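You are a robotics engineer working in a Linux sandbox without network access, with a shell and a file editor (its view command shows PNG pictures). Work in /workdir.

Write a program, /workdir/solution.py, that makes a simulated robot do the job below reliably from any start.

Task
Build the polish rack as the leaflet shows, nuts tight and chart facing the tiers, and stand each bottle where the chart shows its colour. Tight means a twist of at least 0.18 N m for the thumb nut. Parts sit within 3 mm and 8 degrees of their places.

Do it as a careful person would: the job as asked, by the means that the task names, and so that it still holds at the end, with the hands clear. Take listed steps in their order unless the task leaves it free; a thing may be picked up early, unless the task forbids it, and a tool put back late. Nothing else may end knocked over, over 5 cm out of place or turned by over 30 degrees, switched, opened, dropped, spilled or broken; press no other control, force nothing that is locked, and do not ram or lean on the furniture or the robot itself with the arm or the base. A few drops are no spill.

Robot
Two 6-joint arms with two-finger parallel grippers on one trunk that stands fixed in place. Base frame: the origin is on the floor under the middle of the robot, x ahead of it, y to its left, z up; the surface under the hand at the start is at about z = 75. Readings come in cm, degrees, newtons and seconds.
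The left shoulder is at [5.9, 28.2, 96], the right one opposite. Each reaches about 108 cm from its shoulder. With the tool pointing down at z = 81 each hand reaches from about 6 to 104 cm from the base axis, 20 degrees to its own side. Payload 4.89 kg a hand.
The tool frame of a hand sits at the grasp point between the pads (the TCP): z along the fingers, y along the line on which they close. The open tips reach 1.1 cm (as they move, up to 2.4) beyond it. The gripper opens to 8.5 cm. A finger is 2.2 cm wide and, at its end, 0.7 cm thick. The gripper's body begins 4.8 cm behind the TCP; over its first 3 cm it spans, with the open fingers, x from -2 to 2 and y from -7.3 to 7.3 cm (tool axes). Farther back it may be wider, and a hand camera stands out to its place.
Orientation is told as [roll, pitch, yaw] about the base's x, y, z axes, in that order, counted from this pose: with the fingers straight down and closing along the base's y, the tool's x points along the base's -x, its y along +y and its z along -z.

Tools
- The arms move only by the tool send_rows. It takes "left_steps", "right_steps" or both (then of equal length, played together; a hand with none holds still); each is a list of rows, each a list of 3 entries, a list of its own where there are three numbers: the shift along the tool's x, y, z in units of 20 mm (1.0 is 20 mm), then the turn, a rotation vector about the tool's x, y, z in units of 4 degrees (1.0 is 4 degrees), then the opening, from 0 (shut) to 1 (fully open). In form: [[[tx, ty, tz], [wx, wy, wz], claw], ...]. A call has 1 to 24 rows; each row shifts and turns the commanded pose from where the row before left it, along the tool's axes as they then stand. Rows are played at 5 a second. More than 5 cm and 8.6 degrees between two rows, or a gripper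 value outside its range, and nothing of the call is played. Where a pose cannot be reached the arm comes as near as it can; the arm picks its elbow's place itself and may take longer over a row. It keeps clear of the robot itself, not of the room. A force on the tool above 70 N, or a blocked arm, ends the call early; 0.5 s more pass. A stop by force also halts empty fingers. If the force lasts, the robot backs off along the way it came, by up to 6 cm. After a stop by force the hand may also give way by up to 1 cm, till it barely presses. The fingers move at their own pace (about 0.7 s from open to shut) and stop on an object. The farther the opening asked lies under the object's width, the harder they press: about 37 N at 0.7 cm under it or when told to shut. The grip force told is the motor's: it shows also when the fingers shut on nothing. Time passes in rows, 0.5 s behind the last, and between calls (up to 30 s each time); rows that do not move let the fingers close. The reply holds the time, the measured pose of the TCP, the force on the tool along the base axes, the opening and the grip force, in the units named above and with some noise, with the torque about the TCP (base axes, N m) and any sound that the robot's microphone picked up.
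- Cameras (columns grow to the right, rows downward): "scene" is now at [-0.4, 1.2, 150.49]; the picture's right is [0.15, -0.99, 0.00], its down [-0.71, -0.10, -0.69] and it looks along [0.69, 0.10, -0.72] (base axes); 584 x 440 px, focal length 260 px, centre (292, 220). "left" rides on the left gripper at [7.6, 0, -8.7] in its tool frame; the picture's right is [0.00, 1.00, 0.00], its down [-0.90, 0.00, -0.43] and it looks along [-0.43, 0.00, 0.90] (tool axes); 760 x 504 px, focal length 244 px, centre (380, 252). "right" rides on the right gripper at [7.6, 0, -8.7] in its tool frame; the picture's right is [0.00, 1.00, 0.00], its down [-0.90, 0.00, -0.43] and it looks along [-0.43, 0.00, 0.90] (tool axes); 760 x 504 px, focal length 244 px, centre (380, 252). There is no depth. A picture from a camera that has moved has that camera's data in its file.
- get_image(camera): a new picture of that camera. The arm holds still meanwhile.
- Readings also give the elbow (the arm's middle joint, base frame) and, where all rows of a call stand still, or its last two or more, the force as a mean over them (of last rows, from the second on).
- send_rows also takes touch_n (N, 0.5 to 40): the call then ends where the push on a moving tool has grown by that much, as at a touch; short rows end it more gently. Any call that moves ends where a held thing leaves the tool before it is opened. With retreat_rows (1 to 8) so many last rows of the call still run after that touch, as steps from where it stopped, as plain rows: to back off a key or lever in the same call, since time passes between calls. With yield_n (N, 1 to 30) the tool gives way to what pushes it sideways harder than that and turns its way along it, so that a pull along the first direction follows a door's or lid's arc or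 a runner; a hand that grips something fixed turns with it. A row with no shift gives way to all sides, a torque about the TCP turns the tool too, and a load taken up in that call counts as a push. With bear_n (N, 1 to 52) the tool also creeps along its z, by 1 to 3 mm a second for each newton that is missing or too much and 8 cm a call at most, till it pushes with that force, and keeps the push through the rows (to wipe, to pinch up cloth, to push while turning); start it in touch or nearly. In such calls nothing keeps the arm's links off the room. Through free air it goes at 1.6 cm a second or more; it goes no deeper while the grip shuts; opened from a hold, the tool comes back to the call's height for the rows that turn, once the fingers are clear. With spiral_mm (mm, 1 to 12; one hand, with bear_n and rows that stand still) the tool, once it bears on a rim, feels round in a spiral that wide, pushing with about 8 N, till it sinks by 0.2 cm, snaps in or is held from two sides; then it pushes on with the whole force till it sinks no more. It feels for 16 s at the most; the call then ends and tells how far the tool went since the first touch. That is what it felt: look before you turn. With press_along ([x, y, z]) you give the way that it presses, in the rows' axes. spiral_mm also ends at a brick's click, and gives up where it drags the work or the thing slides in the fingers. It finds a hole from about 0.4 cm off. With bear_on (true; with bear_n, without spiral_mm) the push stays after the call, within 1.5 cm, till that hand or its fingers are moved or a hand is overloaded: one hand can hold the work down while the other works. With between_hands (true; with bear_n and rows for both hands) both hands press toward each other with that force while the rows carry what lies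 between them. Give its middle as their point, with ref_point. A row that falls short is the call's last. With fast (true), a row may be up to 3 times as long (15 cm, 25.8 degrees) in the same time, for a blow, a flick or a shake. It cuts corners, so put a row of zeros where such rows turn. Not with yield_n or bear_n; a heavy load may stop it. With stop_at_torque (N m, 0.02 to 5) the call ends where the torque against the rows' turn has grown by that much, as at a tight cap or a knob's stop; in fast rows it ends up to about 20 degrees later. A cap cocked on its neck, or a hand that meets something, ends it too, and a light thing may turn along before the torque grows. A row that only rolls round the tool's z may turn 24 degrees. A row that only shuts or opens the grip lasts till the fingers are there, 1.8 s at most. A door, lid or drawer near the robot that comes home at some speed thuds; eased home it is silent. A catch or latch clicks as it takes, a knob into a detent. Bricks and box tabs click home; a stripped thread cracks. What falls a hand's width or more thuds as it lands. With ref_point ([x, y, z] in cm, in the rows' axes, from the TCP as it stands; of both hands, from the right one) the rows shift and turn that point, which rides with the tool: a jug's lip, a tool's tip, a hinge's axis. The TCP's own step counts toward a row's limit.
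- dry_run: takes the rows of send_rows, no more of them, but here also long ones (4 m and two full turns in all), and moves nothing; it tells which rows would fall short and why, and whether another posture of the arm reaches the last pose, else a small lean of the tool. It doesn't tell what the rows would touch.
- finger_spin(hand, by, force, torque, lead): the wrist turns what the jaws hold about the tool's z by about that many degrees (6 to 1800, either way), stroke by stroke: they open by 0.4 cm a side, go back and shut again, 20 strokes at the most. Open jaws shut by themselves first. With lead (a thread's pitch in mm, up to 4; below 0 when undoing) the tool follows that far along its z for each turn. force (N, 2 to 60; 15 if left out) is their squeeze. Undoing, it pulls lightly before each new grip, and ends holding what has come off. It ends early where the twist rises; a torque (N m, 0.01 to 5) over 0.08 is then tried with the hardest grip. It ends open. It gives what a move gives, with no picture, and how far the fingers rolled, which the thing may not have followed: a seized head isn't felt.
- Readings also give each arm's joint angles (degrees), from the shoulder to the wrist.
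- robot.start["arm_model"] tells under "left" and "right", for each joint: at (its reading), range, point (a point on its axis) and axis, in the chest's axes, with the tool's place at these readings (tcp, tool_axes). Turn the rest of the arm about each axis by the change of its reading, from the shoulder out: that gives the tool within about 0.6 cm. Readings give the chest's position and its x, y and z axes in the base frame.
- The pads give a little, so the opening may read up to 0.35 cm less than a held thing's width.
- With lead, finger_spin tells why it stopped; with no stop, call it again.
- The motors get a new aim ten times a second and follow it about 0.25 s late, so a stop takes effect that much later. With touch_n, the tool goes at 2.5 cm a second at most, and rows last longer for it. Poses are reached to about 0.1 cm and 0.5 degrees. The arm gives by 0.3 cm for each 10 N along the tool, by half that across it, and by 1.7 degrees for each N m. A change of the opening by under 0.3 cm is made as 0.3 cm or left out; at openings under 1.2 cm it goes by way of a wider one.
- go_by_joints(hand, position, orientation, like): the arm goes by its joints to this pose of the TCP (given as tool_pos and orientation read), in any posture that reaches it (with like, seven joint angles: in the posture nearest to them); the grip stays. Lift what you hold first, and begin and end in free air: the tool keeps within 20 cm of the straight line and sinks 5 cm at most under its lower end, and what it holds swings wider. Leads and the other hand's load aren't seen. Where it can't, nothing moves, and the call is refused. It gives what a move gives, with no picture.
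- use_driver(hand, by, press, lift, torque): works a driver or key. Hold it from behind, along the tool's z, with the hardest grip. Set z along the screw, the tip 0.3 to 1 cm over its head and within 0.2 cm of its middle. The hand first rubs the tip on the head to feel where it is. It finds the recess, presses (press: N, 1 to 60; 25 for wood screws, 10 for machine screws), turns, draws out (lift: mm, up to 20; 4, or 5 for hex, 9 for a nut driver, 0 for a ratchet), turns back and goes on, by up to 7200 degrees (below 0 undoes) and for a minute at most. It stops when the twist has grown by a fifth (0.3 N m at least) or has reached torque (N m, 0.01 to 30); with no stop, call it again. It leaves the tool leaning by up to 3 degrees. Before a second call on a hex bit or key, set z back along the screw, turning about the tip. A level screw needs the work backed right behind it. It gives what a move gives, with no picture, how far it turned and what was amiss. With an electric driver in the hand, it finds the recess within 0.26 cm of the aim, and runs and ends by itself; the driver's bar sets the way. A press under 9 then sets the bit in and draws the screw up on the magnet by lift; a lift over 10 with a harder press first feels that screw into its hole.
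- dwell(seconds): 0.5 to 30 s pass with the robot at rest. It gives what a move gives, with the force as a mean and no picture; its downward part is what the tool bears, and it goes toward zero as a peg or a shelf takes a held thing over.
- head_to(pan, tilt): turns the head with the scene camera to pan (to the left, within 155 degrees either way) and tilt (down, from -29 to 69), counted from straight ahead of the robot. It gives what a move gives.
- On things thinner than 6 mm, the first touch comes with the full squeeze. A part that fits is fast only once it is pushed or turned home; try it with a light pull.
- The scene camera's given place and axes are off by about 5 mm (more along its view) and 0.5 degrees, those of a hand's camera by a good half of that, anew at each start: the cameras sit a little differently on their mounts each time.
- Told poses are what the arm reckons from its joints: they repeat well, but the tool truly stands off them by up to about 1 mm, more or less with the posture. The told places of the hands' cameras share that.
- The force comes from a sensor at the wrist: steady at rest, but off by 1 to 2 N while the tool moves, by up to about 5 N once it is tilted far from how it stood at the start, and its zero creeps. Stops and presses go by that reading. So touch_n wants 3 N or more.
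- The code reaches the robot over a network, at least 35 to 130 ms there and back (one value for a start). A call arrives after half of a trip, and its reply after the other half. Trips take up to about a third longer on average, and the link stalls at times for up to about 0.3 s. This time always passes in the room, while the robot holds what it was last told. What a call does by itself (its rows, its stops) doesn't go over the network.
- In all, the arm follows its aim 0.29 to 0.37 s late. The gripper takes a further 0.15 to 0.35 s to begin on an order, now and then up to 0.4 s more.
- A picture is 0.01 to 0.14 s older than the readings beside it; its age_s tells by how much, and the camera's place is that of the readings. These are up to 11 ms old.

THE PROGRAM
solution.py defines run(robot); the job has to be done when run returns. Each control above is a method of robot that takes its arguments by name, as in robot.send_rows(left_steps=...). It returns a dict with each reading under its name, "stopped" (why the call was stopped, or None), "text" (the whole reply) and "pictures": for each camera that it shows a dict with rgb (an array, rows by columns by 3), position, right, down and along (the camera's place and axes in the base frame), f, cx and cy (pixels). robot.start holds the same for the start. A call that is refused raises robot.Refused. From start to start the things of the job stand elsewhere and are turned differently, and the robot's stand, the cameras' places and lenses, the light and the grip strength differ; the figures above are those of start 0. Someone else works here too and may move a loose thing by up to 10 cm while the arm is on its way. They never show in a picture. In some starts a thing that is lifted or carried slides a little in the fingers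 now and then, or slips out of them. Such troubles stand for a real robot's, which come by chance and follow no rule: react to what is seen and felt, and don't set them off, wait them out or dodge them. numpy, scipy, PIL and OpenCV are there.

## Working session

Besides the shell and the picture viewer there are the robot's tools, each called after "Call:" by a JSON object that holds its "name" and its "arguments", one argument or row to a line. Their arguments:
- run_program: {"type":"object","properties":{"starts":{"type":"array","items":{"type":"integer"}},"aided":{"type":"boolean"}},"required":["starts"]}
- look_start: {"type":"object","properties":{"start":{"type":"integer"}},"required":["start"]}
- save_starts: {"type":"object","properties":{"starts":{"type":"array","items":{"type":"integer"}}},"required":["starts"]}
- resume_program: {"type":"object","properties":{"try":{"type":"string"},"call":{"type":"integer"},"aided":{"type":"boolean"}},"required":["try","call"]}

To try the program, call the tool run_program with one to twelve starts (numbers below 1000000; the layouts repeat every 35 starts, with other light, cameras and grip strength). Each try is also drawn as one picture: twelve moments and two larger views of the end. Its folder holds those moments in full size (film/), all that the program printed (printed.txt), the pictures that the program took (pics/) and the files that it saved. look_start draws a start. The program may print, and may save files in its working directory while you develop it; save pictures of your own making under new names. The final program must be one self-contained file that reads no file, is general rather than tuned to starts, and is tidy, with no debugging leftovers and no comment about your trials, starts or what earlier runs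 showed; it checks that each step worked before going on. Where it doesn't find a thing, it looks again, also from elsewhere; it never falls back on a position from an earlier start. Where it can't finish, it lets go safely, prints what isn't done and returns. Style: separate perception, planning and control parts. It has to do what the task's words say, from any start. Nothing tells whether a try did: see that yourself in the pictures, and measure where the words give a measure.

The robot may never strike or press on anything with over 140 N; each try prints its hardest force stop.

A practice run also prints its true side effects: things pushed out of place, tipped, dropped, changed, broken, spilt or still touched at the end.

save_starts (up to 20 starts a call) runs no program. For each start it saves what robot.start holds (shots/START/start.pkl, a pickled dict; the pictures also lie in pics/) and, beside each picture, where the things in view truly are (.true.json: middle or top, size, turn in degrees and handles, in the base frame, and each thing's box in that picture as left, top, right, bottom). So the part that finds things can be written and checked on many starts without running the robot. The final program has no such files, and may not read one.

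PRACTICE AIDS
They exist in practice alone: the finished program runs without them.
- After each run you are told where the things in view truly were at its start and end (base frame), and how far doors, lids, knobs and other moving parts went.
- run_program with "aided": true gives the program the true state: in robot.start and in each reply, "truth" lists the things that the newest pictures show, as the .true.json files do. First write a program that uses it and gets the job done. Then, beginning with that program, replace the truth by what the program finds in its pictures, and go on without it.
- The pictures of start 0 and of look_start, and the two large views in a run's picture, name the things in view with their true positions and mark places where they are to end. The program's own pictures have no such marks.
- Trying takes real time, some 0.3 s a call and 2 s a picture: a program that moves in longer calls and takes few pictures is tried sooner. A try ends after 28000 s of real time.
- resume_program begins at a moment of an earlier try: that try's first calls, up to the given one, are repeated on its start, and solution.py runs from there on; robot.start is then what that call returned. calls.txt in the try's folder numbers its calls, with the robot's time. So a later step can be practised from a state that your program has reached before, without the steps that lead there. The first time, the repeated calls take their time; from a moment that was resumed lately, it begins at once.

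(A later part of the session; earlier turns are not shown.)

```bash
cd /workdir && cat dev/p5_planning.py
```

```text
# =============================================================================
# Planning
# =============================================================================

class Kinematics:
    """One arm's chain of joints, as the robot describes it."""

    def __init__(self, model, chest):
        self.moving = [index for index, (low, high) in enumerate(model["range"]) if high > low]
        self.rest = np.array(model["at"])[self.moving]
        self.limits = np.array(model["range"])[self.moving]
        self.points = transform(chest, np.array(model["point"])[self.moving])
        self.axes = unit(np.array(model["axis"])[self.moving] @ chest[:3, :3].T)
        self.tool = chest @ pose_from_axes(model["tcp"], *model["tool_axes"])

    def chain(self, joints):
        """The joints' points and axes, and the tool's pose."""
        turns = Rotation.from_rotvec(self.axes * np.radians(joints - self.rest)[:, None]).as_matrix()
        moved, points, axes = np.eye(4), [], []
        for point, axis, rotation in zip(self.points, self.axes, turns):
            points.append(transform(moved, point))
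            axes.append(moved[:3, :3] @ axis)
            link = shift(*(point - rotation @ point))
            link[:3, :3] = rotation
            moved = moved @ link
        return np.array(points), np.array(axes), moved @ self.tool

    def solve(self, pose, joints):
        """The joint angles near the given ones that reach the pose; None where there are none."""
        for _ in range(25):
            points, axes, tool = self.chain(joints)
            error = (step_between(tool, pose).reshape(2, 3) @ tool[:3, :3].T * [[1], [30]]).ravel()
            if np.abs(error).max() < 0.1:
                inside = (joints > self.limits[:, 0] + 3) & (joints < self.limits[:, 1] - 3)
                return joints if inside.all() else None
            jacobian = np.vstack([np.cross(axes, place_of(tool) - points).T, 30 * axes.T])
            step = np.degrees(np.linalg.solve(jacobian.T @ jacobian + np.eye(6), jacobian.T @ error))
            joints = joints + step / max(1, np.abs(step).max() / 25)
        return None

    def wrist_points(self, joints):
        """Points along the middle of the wrist and of the forearm's end."""
        points, axes, tool = self.chain(joints)
        first, second = points[3], points[4]
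        third = transform(tool, (0, 0, (second - place_of(tool)) @ tool[:3, 2]))
        forearm = first + 0.4 * (points[2] - first)
        return np.concatenate([np.linspace(start, end, 4) for start, end in
                               ((forearm, first), (first, second), (second, third))])


ELBOW, LEAST_BEND, MOST_BEND = 2, 22, 146
WRIST_RADIUS, CHEST_X = 6.0, 19.0
CARRY_Z = TRAY_Z + BOTTLE_HEIGHT + 2


def swept_points(poses, opening, load=None):
    """The points of a hand, and of its load, at these poses."""
    points = hand_points(round(opening, 1))
    if load is not None:
        points = np.concatenate([points, load])
    return np.concatenate([transform(pose, points) for pose in poses])


def hand_clearance(poses, opening, obstacles, load=None):
    """The least gap to the obstacles and the table for a hand, with the points of its load, at these poses."""
    swept = swept_points(poses, opening, load)
    return min(clearance(swept, obstacles), swept[:, 2].min() - TABLE_Z)


def lifted_clear(pose, opening, obstacles, load=None, gap=1.2):
    """The pose, raised as far as it takes to keep the gap to the obstacles."""
    while hand_clearance([pose], opening, obstacles, load) < gap:
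        pose = raised(pose, 1.0)
    return pose


def tool_pose(position, yaw, lean=(0, 0, 0)):
    """A hand that points down, is turned by yaw and then leant by a rotation vector in radians."""
    return pose_from_step(np.r_[position, lean]) @ turn(Z, yaw) @ POINTING_DOWN


def yaw_and_lean(pose):
    back = -pose[:3, 2]
    lean = unit(np.cross(Z, back)) * np.radians(angle_between(Z, back))
    return yaw_of(pose_from_step(np.r_[0, 0, 0, -lean]) @ pose @ POINTING_DOWN), lean


def line_between(start, end, long_way=False, spacing=4.0, turning=7.5):
    """The poses along a straight move, without the start."""
    (first_yaw, first_lean), (last_yaw, last_lean) = yaw_and_lean(start), yaw_and_lean(end)
    swing = wrapped(last_yaw - first_yaw)
    if long_way:
        swing -= 360 * np.sign(swing)
    degrees = np.hypot(swing, np.degrees(np.linalg.norm(last_lean - first_lean)))
    count = int(max(1, np.ceil(distance(start, end) / spacing), np.ceil(degrees / turning)))
    return [tool_pose(place_of(start) + share * (place_of(end) - place_of(start)), first_yaw + share * swing,
                      first_lean + share * (last_lean - first_lean)) for share in np.arange(1, count + 1) / count]


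def joints_after(kinematics, joints, path, obstacles=()):
    """The joint angles at the path's end; None if the arm cannot follow it or its wrist would touch something."""
    for pose in path[3:-1:4] + path[-1:]:
        joints = kinematics.solve(pose, joints)
        if joints is None:
            return None
        wrist = kinematics.wrist_points(joints)
        gaps = clearance(wrist, obstacles, WRIST_RADIUS + 1), wrist[:, 2].min() - TABLE_Z, wrist[3:, 0].min() - CHEST_X
        if min(gaps) < WRIST_RADIUS:
            return None
    return joints


def joints_at(kinematics, joints, start, goal, obstacles):
    """The joint angles at the goal, if the arm can turn there one way round or the other and stand there; else None."""
    for long_way in (False, True):
        end = joints_after(kinematics, joints, line_between(start, goal, long_way))
        if end is not None:
            return joints_after(kinematics, end, [goal], obstacles)
    return None


@dataclass
class Route:
    """A way up, the rest of the way, and the joint angles at its end."""
    up: list
    onward: list
    joints: np.ndarray


def plan_hop(kinematics, joints, start, goal, opening, obstacles, load):
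    """The lowest route up, across and down that keeps clear of the obstacles; None if there is none."""
    short = np.linalg.norm((place_of(goal) - place_of(start))[:2]) < 10 and turn_between(start, goal) < 30
    at_ends = min(2.0, *(hand_clearance([pose], opening, obstacles, load) - 0.2 for pose in (start, goal)))
    lower, higher = sorted((start[2, 3], goal[2, 3]))
    for height in (lower, *np.arange(lower + 3, higher, 3), *np.arange(higher, higher + 30, 2.0)):
        margin = 2.5 if not short else at_ends if height == lower else max(at_ends, 1.0)
        over_start, over_goal = (raised(pose, max(0.0, height - pose[2, 3])) for pose in (start, goal))
        up = [*line_between(start, over_start), over_start] if distance(start, over_start) > 0.01 else []
        down = [over_goal, *line_between(over_goal, goal)] if distance(goal, over_goal) > 0.01 else []
        for long_way in (False,) if short else (False, True):
            swept = swept_points(line_between(over_start, over_goal, long_way, spacing=1.5, turning=6.0), opening, load)
            if swept[:, 2].min() < (TABLE_Z + margin if short else CARRY_Z) or clearance(swept, obstacles) < margin:
                break
            across = line_between(over_start, over_goal, long_way, spacing=3.0 if short else 4.0)
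            end = joints_after(kinematics, joints, up, obstacles)
            if end is None:
                return None
            for leg in (across, down):
                end = None if end is None else joints_after(kinematics, end, leg, obstacles)
            if end is not None:
                return Route(up, across + down, end)
    return None


def plan_route(kinematics, joints, start, goal, opening, obstacles, load=None):
    """A clear route; near the end of the arm's reach it may lead by gates nearer to the shoulder. None if there is none."""
    def gates(pose):
        ways = unit((kinematics.points[0] - place_of(pose)) * (1, 1, 0)), -X
        poses = [shift(*9 * way) @ pose for way in ways]
        return [[]] + [[gate] for gate in poses if hand_clearance([gate], opening, obstacles, load) > 0.5]

    for leaving, arriving in sorted(itertools.product(gates(start), gates(goal)), key=lambda pair: len(sum(pair, []))):
        route = None
        for first, second in itertools.pairwise([start, *leaving, *arriving, goal]):
            hop = plan_hop(kinematics, route.joints if route else joints, first, second, opening, obstacles, load)
            route = hop if None in (hop, route) else Route(route.up, [*route.onward, first, *hop.up, *hop.onward], hop.joints)
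            if route is None:
                break
        else:
            return route
    return None


@dataclass(frozen=True, eq=False)
class Grasp:
    """The tool's pose in a part's axes, the part's width there, and the opening with which the hand comes."""
    tool: np.ndarray
    width: float
    opening: float
    cost: float


def grasp_at(tips, turned, width, opening, cost=0.0):
    """A grasp with the finger tips at a point; the hand comes from above and closes along y before it is turned."""
    return Grasp(shift(*tips) @ turned @ shift(z=tip_reach(width)) @ POINTING_DOWN, width, opening, cost)


def bottle_grasps():
    """Grasps on the cap or the body, along the bottle or aslant; a lean below zero is toward the camera."""
    leans = {-12: 0.0, 0: 0.05, 12: 0.2, -25: 0.3, 25: 0.4, -45: 0.6, -60: 0.8, 45: 0.9, 60: 1.0, -75: 1.2, 75: 1.3,
             -90: 1.4, 90: 1.5}
    for lean, cost in leans.items():
        sine, cosine = np.sin(np.radians(abs(lean))), np.cos(np.radians(lean))
        for lowest, radius, beyond, spare, extra in ((4.4, CAP_RADIUS, 0.85, 1.5, 0.0), (4.4, CAP_RADIUS, 0.6, 0.8, 0.6),
                                                     (1.8, BOTTLE_RADIUS, 0.85, 1.0, 1.0)):
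            aside = (beyond - 1.1 * cosine) * -np.sign(lean) * (abs(lean) > 30)
            yield grasp_at((aside, 0, lowest + 1.1 * sine), turn(Y, lean), 2 * radius, 2 * radius + spare, cost + extra)


GRASPS = {
    SIDE: [grasp_at((2.0, 0, 5.2), turn(Z, yaw), SIDE_THICKNESS, 3.2, cost) for yaw, cost in ((0, 0.0), (180, 0.6))],
    TIER: [grasp_at((0, y, z), turn(Z, 90), 2 * TIER_HALF[0], opening, abs(y) / 4 + 2 * (z - 0.45) + 0.6 * (5.8 - opening))
           for y in (0, 2.3, -2.3, 4.6, -4.6) for z in (0.45, 0.9) for opening in (5.8, 5.0)],
    CHART: [grasp_at((0, -2 * np.sin(np.radians(lean)), 6.2 + abs(lean) / 50), turn(X, -lean) @ turn(Z, yaw),
                     2 * PANEL_HALF[0], 2.6, abs(lean) / 25)
            for lean in (0, 20, -20, 35, -35) for yaw in (90, -90)],
    NUT: [grasp_at((0, 0, 0.7), np.eye(4), 2.65, opening, cost) for opening, cost in ((4.0, 0.0), (3.4, 0.5))],
    BOTTLE: list(bottle_grasps()),
}
SPINS = {SIDE: [0], CHART: [0], TIER: [0, 180], NUT: range(0, 360, 15), BOTTLE: range(0, 360, 15)}
NUT_SWING = 45
UPRIGHT, LYING = np.eye(4), shift(z=BOTTLE_RADIUS) @ turn(Y, 90) @ shift(z=-BOTTLE_HEIGHT / 2)
LIFT, HOVER = 2.5, 4.0


def like_poses(shape, pose):
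    """The poses in which a part looks and fits the same; a fallen bottle's come with a level y axis first."""
    if shape is BOTTLE and tilt_of(pose) > 10:
        pose = pose_along(place_of(pose), pose[:3, 2], Z)
    return [pose @ turn(Z, spin) for spin in SPINS[shape]]


def stance_gap(tools, opening, obstacles):
    """The least gap to the obstacles for a hand that comes straight down to these poses; trays are merely not entered."""
    low = swept_points(tools, opening)
    over_floor = min(low[:, 2].min() - TABLE_Z, clearance(low, [item for item in obstacles if item.shape is TRAY]))
    swept = np.concatenate([low + rise * Z for rise in (0.0, 1.5, 3.0, 5.0)])
    gap = clearance(swept, [item for item in obstacles if item.shape is not TRAY], enough=2.0)
    return gap if over_floor > 0.15 else min(gap, 2 * over_floor - 0.3)


def hidden_share(item, tool, obstacles):
    """How much of the item the obstacles hide from a hand that hovers over this pose."""
    eye, core = place_of(raised(tool, HOVER) @ CAMERA_IN_TOOL), transform(item.pose, item.shape.core)
    core = np.concatenate([core, core + HOVER * Z])
    tall = [other for other in obstacles if other.shape in (SIDE, CHART, LEAFLET)]
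    return np.any([np.zeros(len(core), bool), *(hidden_by(other, eye, core, 0.3) for other in tall)], axis=0).mean()


@dataclass
class Stance:
    """A part's pose as the hand takes or places it, the cost of that, and the arm's joint angles just above."""
    pose: np.ndarray
    cost: float
    joints: np.ndarray


@dataclass(frozen=True)
class Limits:
    """What a transfer has to keep to: the hand's gap to other things, and its lean and swing where it sets down."""
    gap: float = 0.2
    lean: float = 68.0
    swing: int = 0


def best_stance(arm, shape, poses, grasp, obstacles, limits, budget=np.inf):
    """The best of a part's poses for this grasp; None if none is within the budget."""
    rated = []
    for pose in poses:
        tool = pose @ grasp.tool
        yaw, lean = yaw_and_lean(tool)
        if np.degrees(np.linalg.norm(lean)) < limits.lean:
            rated.append((0.8 * (lean @ lean) + abs(yaw) / 600 + 3 * abs(tool[2, 1]), pose))
    best = None
    for cost, pose in sorted(rated, key=lambda entry: entry[0]):
        if cost >= budget:
            break
        angles = np.linspace(-limits.swing, limits.swing, limits.swing // 9 + 1)
        tools = [pose @ turn(Z, angle) @ grasp.tool for angle in angles]
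        gap = stance_gap(tools, grasp.opening, obstacles)
        cost += 3 * np.exp(-2 * gap)
        if gap < limits.gap or cost >= budget:
            continue
        cost += 4 * hidden_share(Item(shape, pose), tools[-1], obstacles)
        joints = joints_at(arm.kinematics, arm.joints, arm.aim, raised(tools[-1], HOVER + 1.5), obstacles)
        if cost >= budget or joints is None or not LEAST_BEND < joints[ELBOW] < MOST_BEND:
            continue
        if joints_after(arm.kinematics, joints, line_between(tools[-1], tools[0]), obstacles) is not None:
            best, budget = Stance(pose, cost, joints), cost - 0.05
    return best


@dataclass
class Transfer:
    """How a part is taken from one pose to another."""
    grasp: Grasp
    start: np.ndarray
    goal: np.ndarray


def plan_transfer(arm, item, goals, obstacles, limits, tried=()):
    """The best way for the arm to bring the item to one of the goals; None if there is none.

    A grasp counts as worse for each time that it has been tried in vain.
    """
    shape, choices, budget = item.shape, [], 14.0
    starts, goals = like_poses(shape, item.pose), [pose for goal in goals for pose in like_poses(shape, goal)]
    for grasp in sorted(GRASPS[shape], key=lambda grasp: grasp.cost):
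        cost = grasp.cost + 0.4 * tried.count(grasp) ** 2
        if all(angle_between((goal @ grasp.tool)[:3, 2], -Z) > limits.lean for goal in goals):
            continue
        taking = best_stance(arm, shape, starts, grasp, obstacles, Limits(limits.gap), budget - cost)
        placing = taking and best_stance(arm, shape, goals, grasp, obstacles, limits, budget - cost - taking.cost)
        if placing:
            choices.append((cost + taking.cost + placing.cost, grasp, taking, placing))
            budget = min(budget, choices[-1][0] + 0.5)
    for _, grasp, taking, placing in sorted(choices, key=lambda choice: choice[0])[:3]:
        lifted, hovering = raised(taking.pose, LIFT), raised(placing.pose @ turn(Z, limits.swing), HOVER + 0.5)
        load = transform(inverse(grasp.tool), surface_points(shape))
        if plan_route(arm.kinematics, taking.joints, lifted @ grasp.tool, hovering @ grasp.tool, grasp.width, obstacles, load):
            return Transfer(grasp, taking.pose, placing.pose)
    return None


def free_spots(shape, rest, tray, obstacles):
    """A few poses on a tray in which a part, resting so, is farthest from other things."""
    solid = [item for item in obstacles if item.shape is not TRAY]
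    points = transform(rest, surface_points(shape)[::3])
    is_round = shape in (NUT, BOTTLE) and abs(rest[2, 2]) > 0.9
    border = 1.5 if shape in (TIER, CHART) else -1.0 if is_round else -3.0
    spots = []
    for x, y in itertools.product(*(np.arange(2.5 - half, half - 2.4, 1.5) for half in TRAY_HALF)):
        for yaw in (0,) if is_round else (0, 90, 180, 270):
            pose = tray.pose @ level_pose((x, y, 0), yaw)
            if (np.abs(transform(level_pose((x, y, 0), yaw), points)[:, :2]) < np.add(TRAY_HALF, border)).all():
                spots.append((clearance(transform(pose, points), solid, enough=6.0), pose @ rest))
    chosen = []
    for room, spot in sorted(spots, key=lambda entry: -entry[0] + 0.02 * distance(entry[1], shift(62, 0, TRAY_Z))):
        if room > 1.2 and all(distance(spot, other) > 5 or turn_between(spot, other) > 45 for other in chosen):
            chosen.append(spot)
    return chosen[:4 if is_round else 8]


def lookouts(centre, places, side="left"):
    """Hand poses for looking down from places (x, y, height, yaw) about a centre; mirrored for the right hand."""
    sign = 1 if side == "left" else -1
    return [tool_pose((centre[0] + x, centre[1] + sign * y, TABLE_Z + height), sign * yaw) for x, y, height, yaw in places]
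```

```bash
cd /workdir && cat dev/p6_control.py
```

```text
# =============================================================================
# Control
# =============================================================================

class Setback(Exception):
    """A step did not come out as meant; it may be tried again."""


class Unfinished(Exception):
    """The job cannot go on."""


# Twists in N m. A weak grip slips on the nut before the wanted twist; then the least one has to be felt.
WANTED_TWIST, LEAST_TWIST = 0.27, 0.215


class Link:
    """The robot with its newest readings."""

    def __init__(self, robot):
        self.robot = robot
        self.readings = dict(robot.start)

    def call(self, name, **arguments):
        try:
            reply = getattr(self.robot, name)(**arguments)
        except self.robot.Refused as refusal:
            raise Setback(f"the robot refused {name}: {refusal}") from refusal
        self.readings.update(reply)
        return reply


@dataclass
class Load:
    """A held part: its pose in the tool's axes, and the pose from which it was taken."""
    item: Item
    grasp: Grasp
    hold: np.ndarray
    origin: np.ndarray


class Arm:
    """One arm with its gripper and camera."""

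    MOST_ROWS = 24
    MOST_STROKES = 40
    SQUEEZE = 0.8

    def __init__(self, link, side):
        self.link, self.side = link, side
        chest = pose_from_axes(link.readings["chest position"], *link.readings["chest axes"])
        self.kinematics = Kinematics(link.readings["arm_model"][side], chest)
        self.mount = Mount()
        self.aim = self.pose
        self.asked_opening = min(self.opening, FULL_OPENING)
        self.load = None

    def reading(self, name):
        return np.array(self.link.readings[f"{self.side}_{name}"], float)

    @property
    def pose(self):
        pose = shift(*self.reading("tool_pos"))
        pose[:3, :3] = Rotation.from_euler("xyz", self.reading("orientation"), degrees=True).as_matrix()
        return pose @ POINTING_DOWN

    @property
    def joints(self):
        return self.reading("joint angles")[self.kinematics.moving]

    @property
    def opening(self):
        return float(self.reading("gripper_width"))

    @property
    def twist(self):
        return float(self.reading("ft_torque")[2])

    @property
    def holds(self):
        return self.load is not None and -0.42 < self.opening - self.load.grasp.width < 1.5

    @property
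    def load_points(self):
        return self.load and transform(self.load.hold, surface_points(self.load.item.shape))

    def look(self):
        return self.view_of(self.link.call("get_image", camera=self.side)["pictures"][self.side])

    def view_of(self, picture):
        return View(picture, self.mount, self.pose, self.opening)

    def follow(self, path, openings=None, **options):
        """Plays the path, with one opening or one for each pose; returns why it was stopped, or None."""
        openings = np.broadcast_to(self.asked_opening if openings is None else openings, len(path))
        for first in range(0, len(path), self.MOST_ROWS):
            part, asked = path[first:first + self.MOST_ROWS], openings[first:first + self.MOST_ROWS].clip(0, FULL_OPENING)
            steps = [step_between(before, after) for before, after in zip([self.aim, *part], part)]
            rows = [[(step[:3] / 2).round(6).tolist(), (np.degrees(step[3:]) / 4).round(6).tolist(), float(share)]
                    for step, share in zip(steps, asked / FULL_OPENING)]
            stopped = self.link.call("send_rows", **{f"{self.side}_steps": rows}, **options)["stopped"]
            self.asked_opening = float(asked[-1])
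            if not stopped and not options and (distance(self.pose, part[-1]) > 0.8 or turn_between(self.pose, part[-1]) > 4):
                stopped = "it fell short"
            self.track_aim(part[-1], trusted=not stopped and "bear_n" not in options)
            if self.load:
                self.load.item.pose = self.pose @ self.load.hold
                if not self.holds:
                    raise Setback(f"the {self.load.item} has slipped out of the fingers")
            if stopped:
                return stopped
        return None

    def track_aim(self, expected, trusted):
        """Keeps track of the commanded pose, about which the measured one scatters."""
        near = distance(expected, self.pose) < 0.25 and turn_between(expected, self.pose) < 1.0
        share = 0.2 if trusted and near else 1.0
        self.aim = expected @ pose_from_step(share * step_between(expected, self.pose))

    def move(self, goal, spacing=4.0, **options):
        return self.follow(line_between(self.aim, goal, spacing=spacing), **options)

    def rise(self, height, spacing=2.0):
        return self.move(raised(self.aim, height), spacing)

    def route_to(self, goal, obstacles, opening=None):
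        obstacles = [item for item in obstacles if not self.load or item is not self.load.item]
        widest = min(max(self.opening, opening or 0), FULL_OPENING)
        if joints_at(self.kinematics, self.joints, self.aim, goal, obstacles) is None:
            return None
        return plan_route(self.kinematics, self.joints, self.aim, goal, widest, obstacles, self.load_points)

    def travel(self, goal, obstacles, opening=None):
        """Goes to the goal on a route that keeps clear of the obstacles."""
        route = self.route_to(goal, obstacles, opening)
        if route is None:
            raise Setback(f"the {self.side} hand has no clear way")
        openings = [self.asked_opening] * len(route.up) + [opening or self.asked_opening] * len(route.onward)
        stopped = self.follow(route.up + route.onward, openings)
        if stopped:
            raise Setback(f"the {self.side} hand did not arrive: {stopped}")
        if opening and abs(self.opening - opening) > 0.3:
            self.set_opening(opening)

    def set_opening(self, opening):
        self.follow([self.aim], opening)

    def press_down(self, force, rows, **options):
        self.follow([self.aim] * rows, bear_n=force, press_along=(-Z @ self.aim[:3, :3]).tolist(), **options)

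    def take(self, item, grasp):
        """Goes straight down to the item, grips it and lifts it a little."""
        tool, above = item.pose @ grasp.tool, self.aim
        self.move(tool, spacing=1.0, touch_n=5)
        x, _, z, _, pitch, _ = step_between(tool, self.pose)
        if np.hypot(x, z) > 0.6:
            self.move(above, spacing=2.0)
            raise Setback(f"the fingers met something on their way to the {item}")
        self.set_opening(grasp.width - self.SQUEEZE)
        if not -0.42 < self.opening - grasp.width < 0.3:
            self.set_opening(grasp.opening)
            self.move(above, spacing=2.0)
            raise Setback(f"the fingers did not shut on the {item}")
        self.load = Load(item, grasp, inverse(grasp.tool @ pose_from_step([x, 0, z, 0, pitch, 0])), item.pose)
        self.rise(LIFT, spacing=0.7)

    def height_over(self, pose):
        """How far the held part is above a pose."""
        return float(self.load.item.place[2] - pose[2, 3])

    def lower_to(self, pose, entry, beyond=0.15):
        """Brings the held part over the pose, above its entry, and lowers it till it touches."""
        tool = pose @ inverse(self.load.hold)
        self.move(raised(tool, entry + 1.4), spacing=1.0)
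        self.follow([*line_between(self.aim, raised(tool, entry + 0.4), spacing=0.5),
                     *line_between(raised(tool, entry + 0.4), raised(tool, -beyond), spacing=0.25)], touch_n=4)

    def insert(self, seat, entry, push, spiral):
        """Lowers the held part into its seat and pushes it home; returns whether it has entered."""
        self.lower_to(seat, entry)
        if self.height_over(seat) > entry - 0.5:
            self.press_down(max(push, 8), 3, spiral_mm=spiral)
        for force in (push, 1.5 * push) if push else ():
            self.press_down(force, 6)
            if not 0.25 < self.height_over(seat) < entry - 0.5:
                break
        return self.height_over(seat) < entry - 0.5

    def let_go(self, rise=HOVER + 1.5):
        opening = max(self.load.grasp.opening, self.opening + 0.8)
        self.load = None
        self.set_opening(opening)
        self.rise(rise)

    def start_nut(self, seat):
        """Sets the held nut on its stud and turns it to and fro till it drops on; returns whether it did."""
        self.lower_to(seat @ turn(Z, NUT_SWING), NUT_ON_STUD, beyond=-0.3)
        for direction in (-1, 1, -1):
            nut = self.aim @ self.load.hold
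            self.follow([nut @ turn(Z, direction * angle) @ inverse(self.load.hold)
                         for angle in np.linspace(0, 2 * NUT_SWING, 13)[1:]], bear_n=4)
            if self.height_over(seat) < NUT_ON_STUD - 0.45:
                return True
        return False

    def regrip(self, pose, width, squeeze):
        """Opens the fingers, rolls to the pose and shuts them again."""
        swing = step_between(self.aim, pose)[5]
        count = int(abs(np.degrees(swing)) // 23) + 1
        path = [self.aim @ pose_from_step([0, 0, 0, 0, 0, swing * share]) for share in np.arange(count + 1) / count]
        self.follow([*path, *line_between(path[-1], pose), pose], [width + 0.8] * (len(path) + 1) + [width - squeeze])

    def screw_down(self, nut, grasp):
        """Turns the nut that is at this pose down and tight, and comes away from it."""
        try:
            self.turn_strokes(nut @ grasp.tool, grasp.width)
        finally:
            self.set_opening(grasp.opening)
            self.rise(HOVER + 1.0)

    def turn_strokes(self, middle, width):
        """Turns a nut stroke by stroke, swinging about the middle pose, till it is tight."""
        idle_twists, twists = [], []
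        for _ in range(self.MOST_STROKES):
            start = middle @ turn(Z, -NUT_SWING)
            self.regrip(start, width, 0.4)
            if abs(self.opening - width) > 0.35:
                raise Setback("the nut is not between the fingers")
            idle_twists.append(self.twist)
            stroke = [self.aim @ turn(Z, angle) @ shift(z=THREAD_PITCH * angle / 360)
                      for angle in np.linspace(0, 2 * NUT_SWING, 10)[1:]]
            if not self.follow(stroke, stop_at_torque=0.1):
                middle = middle @ shift(z=THREAD_PITCH * 2 * NUT_SWING / 360)
                continue
            self.regrip(start, width, width)
            twists.append(self.tighten(float(np.median(idle_twists))))
            if max(twists) >= WANTED_TWIST or max(twists) >= LEAST_TWIST and len(twists) > 1:
                return
        raise Setback("the nut does not come tight")

    def tighten(self, idle_twist):
        """Turns the gripped nut on in small steps till it is tight or the swing is used up; returns the most twist felt."""
        twists, turned = [0.0], 0.0
        while max(twists) < WANTED_TWIST and turned < 2 * NUT_SWING - 6:
            step = 3.0 if twists[-1] > 0.08 else 5.0
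            turned += step
            self.follow([self.aim @ turn(Z, step)] * 2)
            twists.append(self.twist - idle_twist)
        return max(twists)
```

```bash
cd /workdir && cat dev/p7_job.py
```

```text
# =============================================================================
# The job
# =============================================================================

@dataclass(eq=False)
class Step:
    """A part to be built in, with its seat in the base's axes."""
    name: str
    shape: Shape
    seat: np.ndarray
    colour: str = ""


# How far above its seat a part enters, and the push in newtons that sends it home.
JOINTS = {SIDE: (TONGUE_DEPTH, 20), TIER: (PEG_HEIGHT, 20), CHART: (2.1, 15), NUT: (NUT_ON_STUD, 0),
          BOTTLE: (SOCKET_DEPTH, 0)}


def leaflet_steps(colours):
    """The leaflet's steps in their order; the colours are the chart's, in rows from the bottom."""
    tier_places = [np.array([x, 0, z + 0.1]) for x, z in zip(PEG_XS, STEP_HEIGHTS)]
    chart_place = np.array([STUD_X, 0, STEP_HEIGHTS[-1] + 0.1])
    ends = {"right": -HALF_SPAN, "left": HALF_SPAN}
    steps = [Step(f"{end} side", SIDE, shift(0, y, 0.05)) for end, y in ends.items()]
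    steps += [Step(f"{row} tier", TIER, shift(*place)) for row, place in zip(("bottom", "middle", "top"), tier_places)]
    steps += [Step("chart", CHART, shift(*chart_place))]
    steps += [Step(f"{end} nut", NUT, shift(*chart_place + (0, y, BAR_HEIGHT))) for end, y in reversed(ends.items())]
    steps += [Step(f"{colour} bottle", BOTTLE, shift(*place + (0, y, TIER_HEIGHT - SOCKET_DEPTH)), colour)
              for place, row in zip(tier_places[::-1], colours[::-1]) for y, colour in zip(SOCKET_YS[::-1], row[::-1])]
    return steps


class Job:
    """Surveys the table, works through the leaflet and checks the result."""

    ATTEMPTS = 8
    GAPS = (0.2, -0.3)
    WORK_CENTRE = (62.0, 4.0)
    TABLE_TOP = Area((78, 4), 22, 55)
    # Lookouts are (x, y, height, yaw) about a centre, for the left arm; the right arm's are their mirror images.
    FIRST_LOOKOUTS = [[(2, 24, 33, 0)], [(14, 22, 34, 0), (-6, 30, 33, -60)], [(4, 46, 36, 0), (-10, 22, 36, 0)]]
    SURVEY_LOOKOUTS = [(0, 8, 27, 90), (0, 4, 27, -90), (0, 22, 27, -90), (0, 40, 29, -90), (2, 36, 29, 0), (-4, 20, 27, 0)]
    NEAR_LOOKOUTS = [[(0, -9, 25, 0), (0, 9, 25, 0), (11, 0, 25, 0)],
                     [(-8, 0, 27, -80), (6, -8, 24, 70), (-8, 12, 27, 0)]]
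    WIDE_LOOKOUTS = [(-8, 12, 34, 0), (-8, 34, 34, 0), (-8, 56, 34, 0), (14, 56, 34, 0), (14, 34, 34, 0), (14, 10, 36, 0)]

    def __init__(self, robot):
        self.link = Link(robot)
        self.left, self.right = self.arms = Arm(self.link, "left"), Arm(self.link, "right")
        self.scene = Scene()
        self.steps = []
        self.tried = []
        self.last_loss = np.array(self.WORK_CENTRE)

    # ---- looking

    def look_from(self, arm, poses, opening=None):
        """The views from those of the poses that the arm can get to."""
        obstacles, views = self.scene.without(arm.load and arm.load.item), []
        for pose in poses:
            pose = lifted_clear(pose, arm.opening, obstacles, arm.load_points, gap=3.0)
            if arm.route_to(pose, obstacles, opening):
                arm.travel(pose, obstacles, opening)
                views.append(arm.look())
                if arm.load:
                    views[-1].hide(arm.load.item.points)
        return views

    def look_around(self, arm, centre, places):
        return self.look_from(arm, lookouts(centre, places, arm.side))

    def survey(self):
        """Finds the base, tunes the cameras on it, finds all other things and reads the chart."""
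        scene = self.scene
        views = [arm.view_of(self.link.readings["pictures"][arm.side]) for arm in self.arms]
        for places in self.FIRST_LOOKOUTS:
            views += [view for arm in self.arms for view in self.look_around(arm, self.WORK_CENTRE, places)]
            balance_colours(views, self.TABLE_TOP)
            scene.items = find_parts(BASE, RESTS[BASE], 1, views, Area(self.WORK_CENTRE, 26, 34), [])
            if scene.items:
                break
        else:
            raise Setback("the base is not to be found")
        for arm in self.arms:
            self.clear_for(arm)
            views += self.look_around(arm, scene.base.place, self.SURVEY_LOOKOUTS)
        area = Area(scene.base.place, 26, 54)
        balance_colours(views, self.TABLE_TOP)
        for shapes in ((TIER, CHART), (TIER, CHART, SIDE, BOTTLE, NUT)):
            for arm in self.arms:
                calibrate(arm.mount, views, scene.base, scene.without(scene.base))
            for item in scene.items:
                refine(item, views, scene.items)
            scene.find_lacking(views, area, shapes)
        fixtures = [find_tray(scene.of_shape(TIER), views), find_tray(scene.of_shape(BOTTLE), views),
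                    find_leaflet([view for view in views if view.mount is self.right.mount])]
        scene.items += [*filter(None, fixtures), *holders_of(scene.of_shape(SIDE))]
        self.face_rack()
        self.steps = leaflet_steps(self.chart_colours(views))

    def face_rack(self):
        """The base fits either way round; the tiers are to face the robot, or else the bottles."""
        base = self.scene.base
        if base.pose[:3, 0] @ heading(45) < 0:
            base.pose = base.pose @ turn(Z, 180)
        base.seat = np.eye(4)

    def chart_colours(self, views):
        for reach in (7, 12, 4):
            chart = self.locate(CHART)
            colours = read_chart(chart, views, self.scene.items)
            if colours:
                return colours
            yaws = yaw_of(chart.pose) + np.array([0, 180])
            views = self.look_from(self.arm_near(chart.place), [tool_pose(chart.place + 20 * Z - reach * heading(yaw), yaw) for yaw in yaws])
            refine(chart, views, self.scene.items)
            face_print(chart, views, self.scene.items)
        raise Setback("the chart cannot be read")

    def search(self, centre, is_found, arm=None):
        """Looks around the centre and then over the whole table, till the views show what is sought."""
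        arm, views = arm or self.arm_near(centre), []
        for places, reach in zip(self.NEAR_LOOKOUTS, (18, 28)):
            views += self.look_around(arm, centre, places)
            if views and is_found(views, Area(centre, reach, reach)):
                return True
        centre = self.scene.base.place
        for arm in [arm] if arm.load else self.arms:
            self.clear_for(arm)
            views += self.look_around(arm, centre, self.WIDE_LOOKOUTS)
        return is_found(views, Area(centre, 34, 70))

    def locate(self, shape, colour=""):
        """The loose part of this kind that is nearest to the rack; it is searched for where none is known."""
        def is_found(views, area):
            self.scene.forget_unseen(views)
            self.scene.find_lacking(views, area)
            return bool(self.scene.loose(shape, colour))

        if not self.scene.loose(shape, colour) and not self.search(self.last_loss, is_found):
            raise Unfinished(f"the {Item(shape, np.eye(4), colour)} is not to be found")
        return min(self.scene.loose(shape, colour), key=lambda item: distance(item.pose, self.scene.base.pose))

    def find_rack(self, arm):
        if not self.search(self.scene.base.place, self.scene.find_rack, arm):
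            raise Unfinished("the rack is not to be found")

    def lose(self, item):
        self.scene.items.remove(item)
        self.last_loss = item.middle

    # ---- sharing the room between the arms

    def park(self, arm):
        x, y, _ = self.scene.base.place
        rest = tool_pose((x - 10, y + (46 if arm is self.left else -46), TABLE_Z + 34), 0)
        if distance(arm.aim, rest) > 2:
            arm.travel(rest, self.scene.items)

    def clear_for(self, arm):
        self.park(self.right if arm is self.left else self.left)

    def arms_by_nearness(self, place):
        return self.arms if place[1] > self.scene.base.place[1] else self.arms[::-1]

    def arm_near(self, place):
        arm = self.arms_by_nearness(place)[0]
        self.clear_for(arm)
        return arm

    # ---- moving one part

    def plan(self, item, goals, limits):
        """An arm and a transfer that bring the item to one of the goals; None if there is none."""
        for arm in self.arms_by_nearness(item.middle):
            transfer = plan_transfer(arm, item, goals, self.scene.without(item), limits, self.tried)
            if transfer:
                return arm, transfer
        return None

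    def pick(self, arm, item, transfer, wary):
        """Looks at the item from close by and takes it; if wary, its neighbours have to be in their places too."""
        scene, grasp = self.scene, transfer.grasp
        item.pose = transfer.start
        self.tried.append(grasp)
        self.clear_for(arm)
        views = self.look_from(arm, [item.pose @ grasp.tool @ shift(-2, 4, -12)], grasp.opening)
        near = lifted_clear(item.pose @ grasp.tool @ shift(z=-5.5), grasp.opening, scene.items)
        arm.travel(near, scene.items, grasp.opening)
        views.append(arm.look())
        if not scene.confirm(item, views):
            self.lose(item)
            raise Setback(f"the {item} is not where it was")
        moved = [other for other in scene.unseen(views) if wary and distance(other.pose, item.pose) < 20]
        for other in moved:
            self.lose(other)
        if moved:
            self.search(self.last_loss, scene.find_lacking, arm)
            raise Setback(f"the {moved[0]} is not where it was")
        tool = item.pose @ grasp.tool
        arm.travel(raised(tool, arm.aim[2, 3] - tool[2, 3]), scene.items)
        arm.take(item, grasp)

    def measure_load(self, arm, view):
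        load = arm.load
        fit_held(load.item, view, self.scene.items)
        if load.item.support < 0.25:
            raise Setback(f"the {load.item} does not sit in the fingers as it should")
        load.hold = inverse(view.tool) @ load.item.pose

    def hover(self, arm, pose, entry):
        """Holds the load over a pose and looks at it."""
        obstacles = self.scene.without(arm.load.item)
        tool = raised(pose, max(HOVER, entry + 2.3)) @ inverse(arm.load.hold)
        arm.travel(lifted_clear(tool, arm.opening, obstacles, arm.load_points, gap=0.2), obstacles)
        view = arm.look()
        self.measure_load(arm, view)
        return view

    def line_up(self, arm, seat):
        """Measures the load and the rack from just over the seat; returns where the seat then is."""
        scene = self.scene
        for _ in range(3):
            before = scene.base.pose @ seat
            if not scene.track_rack([self.hover(arm, before, JOINTS[arm.load.item.shape][0])]):
                self.find_rack(arm)
            elif distance(before, scene.base.pose @ seat) < 0.8:
                goal = scene.base.pose @ seat
                if stance_gap([goal @ inverse(arm.load.hold)], arm.opening, scene.without(arm.load.item)) < -0.2:
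                    raise Setback(f"the {arm.load.item} has slid too far in the fingers")
                return goal
        raise Setback("the rack is not where it was")

    def fit_in(self, arm, seat):
        """Puts the held part into its seat and lets go."""
        item = arm.load.item
        entry, push = JOINTS[item.shape]
        for spiral in (3, 5, 7):
            goal = self.line_up(arm, seat)
            if not arm.insert(goal, entry, push, spiral):
                view = arm.look()
                self.measure_load(arm, view)
                if not self.scene.track_rack([view]) or not is_seated(item, self.scene.base.pose @ seat):
                    arm.rise(entry + 1.5, spacing=0.7)
                    continue
            arm.let_go()
            return
        raise Setback(f"the {item} does not go into its place")

    def screw_on(self, arm, seat):
        """Starts the held nut on its stud, turns it down and tightens it."""
        nut, grasp = arm.load.item, arm.load.grasp
        for _ in range(3):
            goal = self.line_up(arm, seat @ turn(Z, NUT_SWING)) @ turn(Z, -NUT_SWING)
            if arm.start_nut(goal):
                arm.load = None
                arm.screw_down(level_pose(nut.place, yaw_of(goal)), grasp)
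                return
            arm.rise(2, spacing=0.7)
        raise Setback("the nut does not go on its stud")

    def screw_further(self, nut, seat):
        """Goes on with a nut that is on its stud already; returns the arm that did it."""
        scene, grasp = self.scene, GRASPS[NUT][0]
        for arm in self.arms_by_nearness(nut.place):
            stance = best_stance(arm, NUT, like_poses(NUT, nut.pose), grasp, scene.without(nut), Limits(swing=NUT_SWING))
            if stance:
                self.clear_for(arm)
                arm.travel(raised(stance.pose @ grasp.tool, HOVER + 1.5), scene.items, grasp.opening)
                if not scene.track_rack([arm.look()]):
                    self.find_rack(arm)
                    raise Setback("the rack is not where it was")
                middle = level_pose((*(scene.base.pose @ seat)[:2, 3], nut.place[2]), yaw_of(stance.pose))
                arm.move(middle @ grasp.tool, spacing=1.0, touch_n=5)
                arm.screw_down(middle, grasp)
                return arm
        raise Unfinished("the nut is out of reach")

    def put_down(self, arm, pose):
        """Stands the held part on the tray or table and lets go."""
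        item = arm.load.item
        self.hover(arm, pose, 0.0)
        arm.lower_to(pose, 0.4, beyond=0.5)
        if arm.height_over(pose) > 0.6:
            arm.rise(3)
            raise Setback(f"something is in the way of the {item}")
        item.pose = pose
        arm.let_go()

    def spare_places(self, item, rest=UPRIGHT):
        """Free places on the trays, the nearest tray first."""
        trays = sorted(self.scene.of_shape(TRAY), key=lambda tray: distance(tray.pose, item.pose))
        others = self.scene.without(item)
        return [spot for tray in trays if item.shape is not SIDE for spot in free_spots(item.shape, rest, tray, others)]

    def set_aside(self, item, spots, gap):
        """Puts the item on one of the spots; returns whether there is a way to do so."""
        planned = self.plan(item, spots, Limits(gap))
        if planned:
            arm, transfer = planned
            self.pick(arm, item, transfer, wary=False)
            self.put_down(arm, transfer.goal)
            self.tried.clear()
        return bool(planned)

    def hand_on(self, item, spots, goals, limits):
        """Puts the item on a spot from which it can be brought to one of the goals; returns whether there is a way."""
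        obstacles, onward = self.scene.without(item), dataclasses.replace(limits, gap=0.4)
        if not self.plan(item, spots, Limits(limits.gap)):
            return False
        return any(self.set_aside(item, [spot], limits.gap) for spot in spots
                   if any(plan_transfer(arm, Item(item.shape, spot), goals, obstacles, onward) for arm in self.arms))

    def move_away(self, bottle, gap):
        """Stands a bottle on a free spot, or at least lays it there; returns whether there is a way to do so."""
        spots = self.spare_places(bottle)
        return (self.set_aside(bottle, [spot for spot in spots if distance(spot, bottle.pose) > 4], gap)
                or tilt_of(bottle.pose) > 30 and self.hand_on(bottle, self.spare_places(bottle, LYING), spots, Limits(gap)))

    def make_room(self, item, gap):
        """Moves a bottle that crowds the item; returns whether there is one that can be moved."""
        gaps = {other: gap_to(other, item.points) for other in self.scene.without(item)
                if other.shape is BOTTLE and other.seat is None}
        return any(self.move_away(bottle, gap) for bottle in sorted(gaps, key=gaps.get) if gaps[bottle] < 5)

    def prepare(self, item, goal, limits):
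        """Does something toward an item that cannot be brought to its goal as it lies; returns whether there is a way."""
        spots = self.spare_places(item)
        if self.hand_on(item, spots, [goal], limits):
            return True
        if item.shape is BOTTLE and tilt_of(item.pose) > 30:
            if self.hand_on(item, self.spare_places(item, LYING), spots, Limits(limits.gap)):
                return True
        return self.make_room(item, limits.gap)

    def attempt(self, step, wary):
        """One go at a step; it may end with no more than having made room."""
        scene = self.scene
        for nut in scene.loose(NUT) if step.shape is NUT else ():
            if distance(nut.pose, scene.base.pose @ step.seat) < NUT_ON_STUD - 0.3:
                self.check_built(self.screw_further(nut, step.seat), nut, step)
                return
        item = self.locate(step.shape, step.colour)
        for bottle in scene.on_base():
            if any(self.move_away(bottle, gap) for gap in self.GAPS):
                return
        goal = scene.base.pose @ step.seat
        for gap in self.GAPS:
            limits = Limits(gap, lean=40 if step.shape is CHART else 30, swing=NUT_SWING * (step.shape is NUT))
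            planned = self.plan(item, [goal], limits)
            if planned:
                break
            if self.prepare(item, goal, limits):
                return
        else:
            self.lose(item)
            raise Setback(f"there is no way to take the {item}")
        arm, transfer = planned
        seat = inverse(scene.base.pose) @ transfer.goal
        self.pick(arm, item, transfer, wary)
        if step.shape is NUT:
            self.screw_on(arm, seat)
        else:
            self.fit_in(arm, seat)
        self.check_built(arm, item, step)

    def check_built(self, arm, item, step):
        """Looks whether the item that the arm has let go of sits in its seat."""
        scene = self.scene
        item.pose = scene.base.pose @ step.seat
        views = [arm.look()]
        scene.track_rack(views)
        item.pose = scene.base.pose @ step.seat
        if (sighting(item, views[0], scene.items) or 0) < 0.45:
            views += self.look_around(arm, item.place, self.NEAR_LOOKOUTS[0])
            scene.track_rack(views)
            if not scene.confirm(item, views):
                self.lose(item)
                raise Setback(f"the {item} has not stayed in its place")
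            if not is_seated(item, scene.base.pose @ step.seat):
                raise Setback(f"the {item} does not sit in its place")
        item.seat = step.seat
        scene.put_rack(scene.base.pose)

    def recover(self):
        """Leaves the hands empty after a setback."""
        for arm in self.arms:
            load = arm.load
            if load and arm.holds:
                fallen = load.item.shape is BOTTLE and tilt_of(load.origin) > 10
                for pose in self.spare_places(load.item) * fallen + [load.origin]:
                    try:
                        self.put_down(arm, pose)
                        break
                    except Setback:
                        if not arm.holds:
                            break
            if arm.load:
                self.lose(load.item)
                arm.let_go(rise=3)

    # ---- the whole

    def open_steps(self):
        return [step for step in self.steps if not any(item.seat is step.seat for item in self.scene.items)]

    def carry_out(self, step):
        self.tried.clear()
        for number in range(self.ATTEMPTS):
            try:
                self.attempt(step, wary=number < 2)
            except Setback as setback:
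                print(f"{step.name}: {setback}")
                self.recover()
            if step not in self.open_steps():
                return
        if step.shape is not BOTTLE:
            raise Unfinished(f"the {step.name} could not be put in its place")

    def inspect(self):
        """Looks at the finished rack from its front; what does not show in its seat counts as not built in."""
        scene = self.scene
        base, arm = scene.base, self.arm_near(scene.base.place)
        views = self.look_from(arm, [base.pose @ shift(-3, y, 28) @ POINTING_DOWN for y in (-7, 7)])
        if not scene.track_rack(views):
            self.find_rack(arm)
        for item in scene.unseen(views, built=True):
            self.lose(item)

    def work(self):
        self.survey()
        for _ in range(3):
            for step in self.open_steps():
                self.carry_out(step)
            self.inspect()
            if not self.open_steps():
                return

    def withdraw(self):
        self.recover()
        for arm in self.arms if self.scene.of_shape(BASE) else ():
            self.park(arm)


def is_seated(item, seat):
    turned = angle_between(item.pose[:3, 2], seat[:3, 2])
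    if item.shape not in (NUT, BOTTLE):
        turned = min(turn_between(item.pose, pose) for pose in like_poses(item.shape, seat))
    return distance(item.pose, seat) < 0.3 and turned < 6


def run(robot):
    job = Job(robot)
    for stage in (job.work, job.withdraw):
        try:
            stage()
        except (Setback, Unfinished) as reason:
            print(f"Stopped: {reason}.")
    left_open = [step.name for step in job.open_steps()] if job.steps else ["the whole job"]
    print("Not done: " + ", ".join(left_open) if left_open else "The rack is built and all bottles stand in their places.")
```

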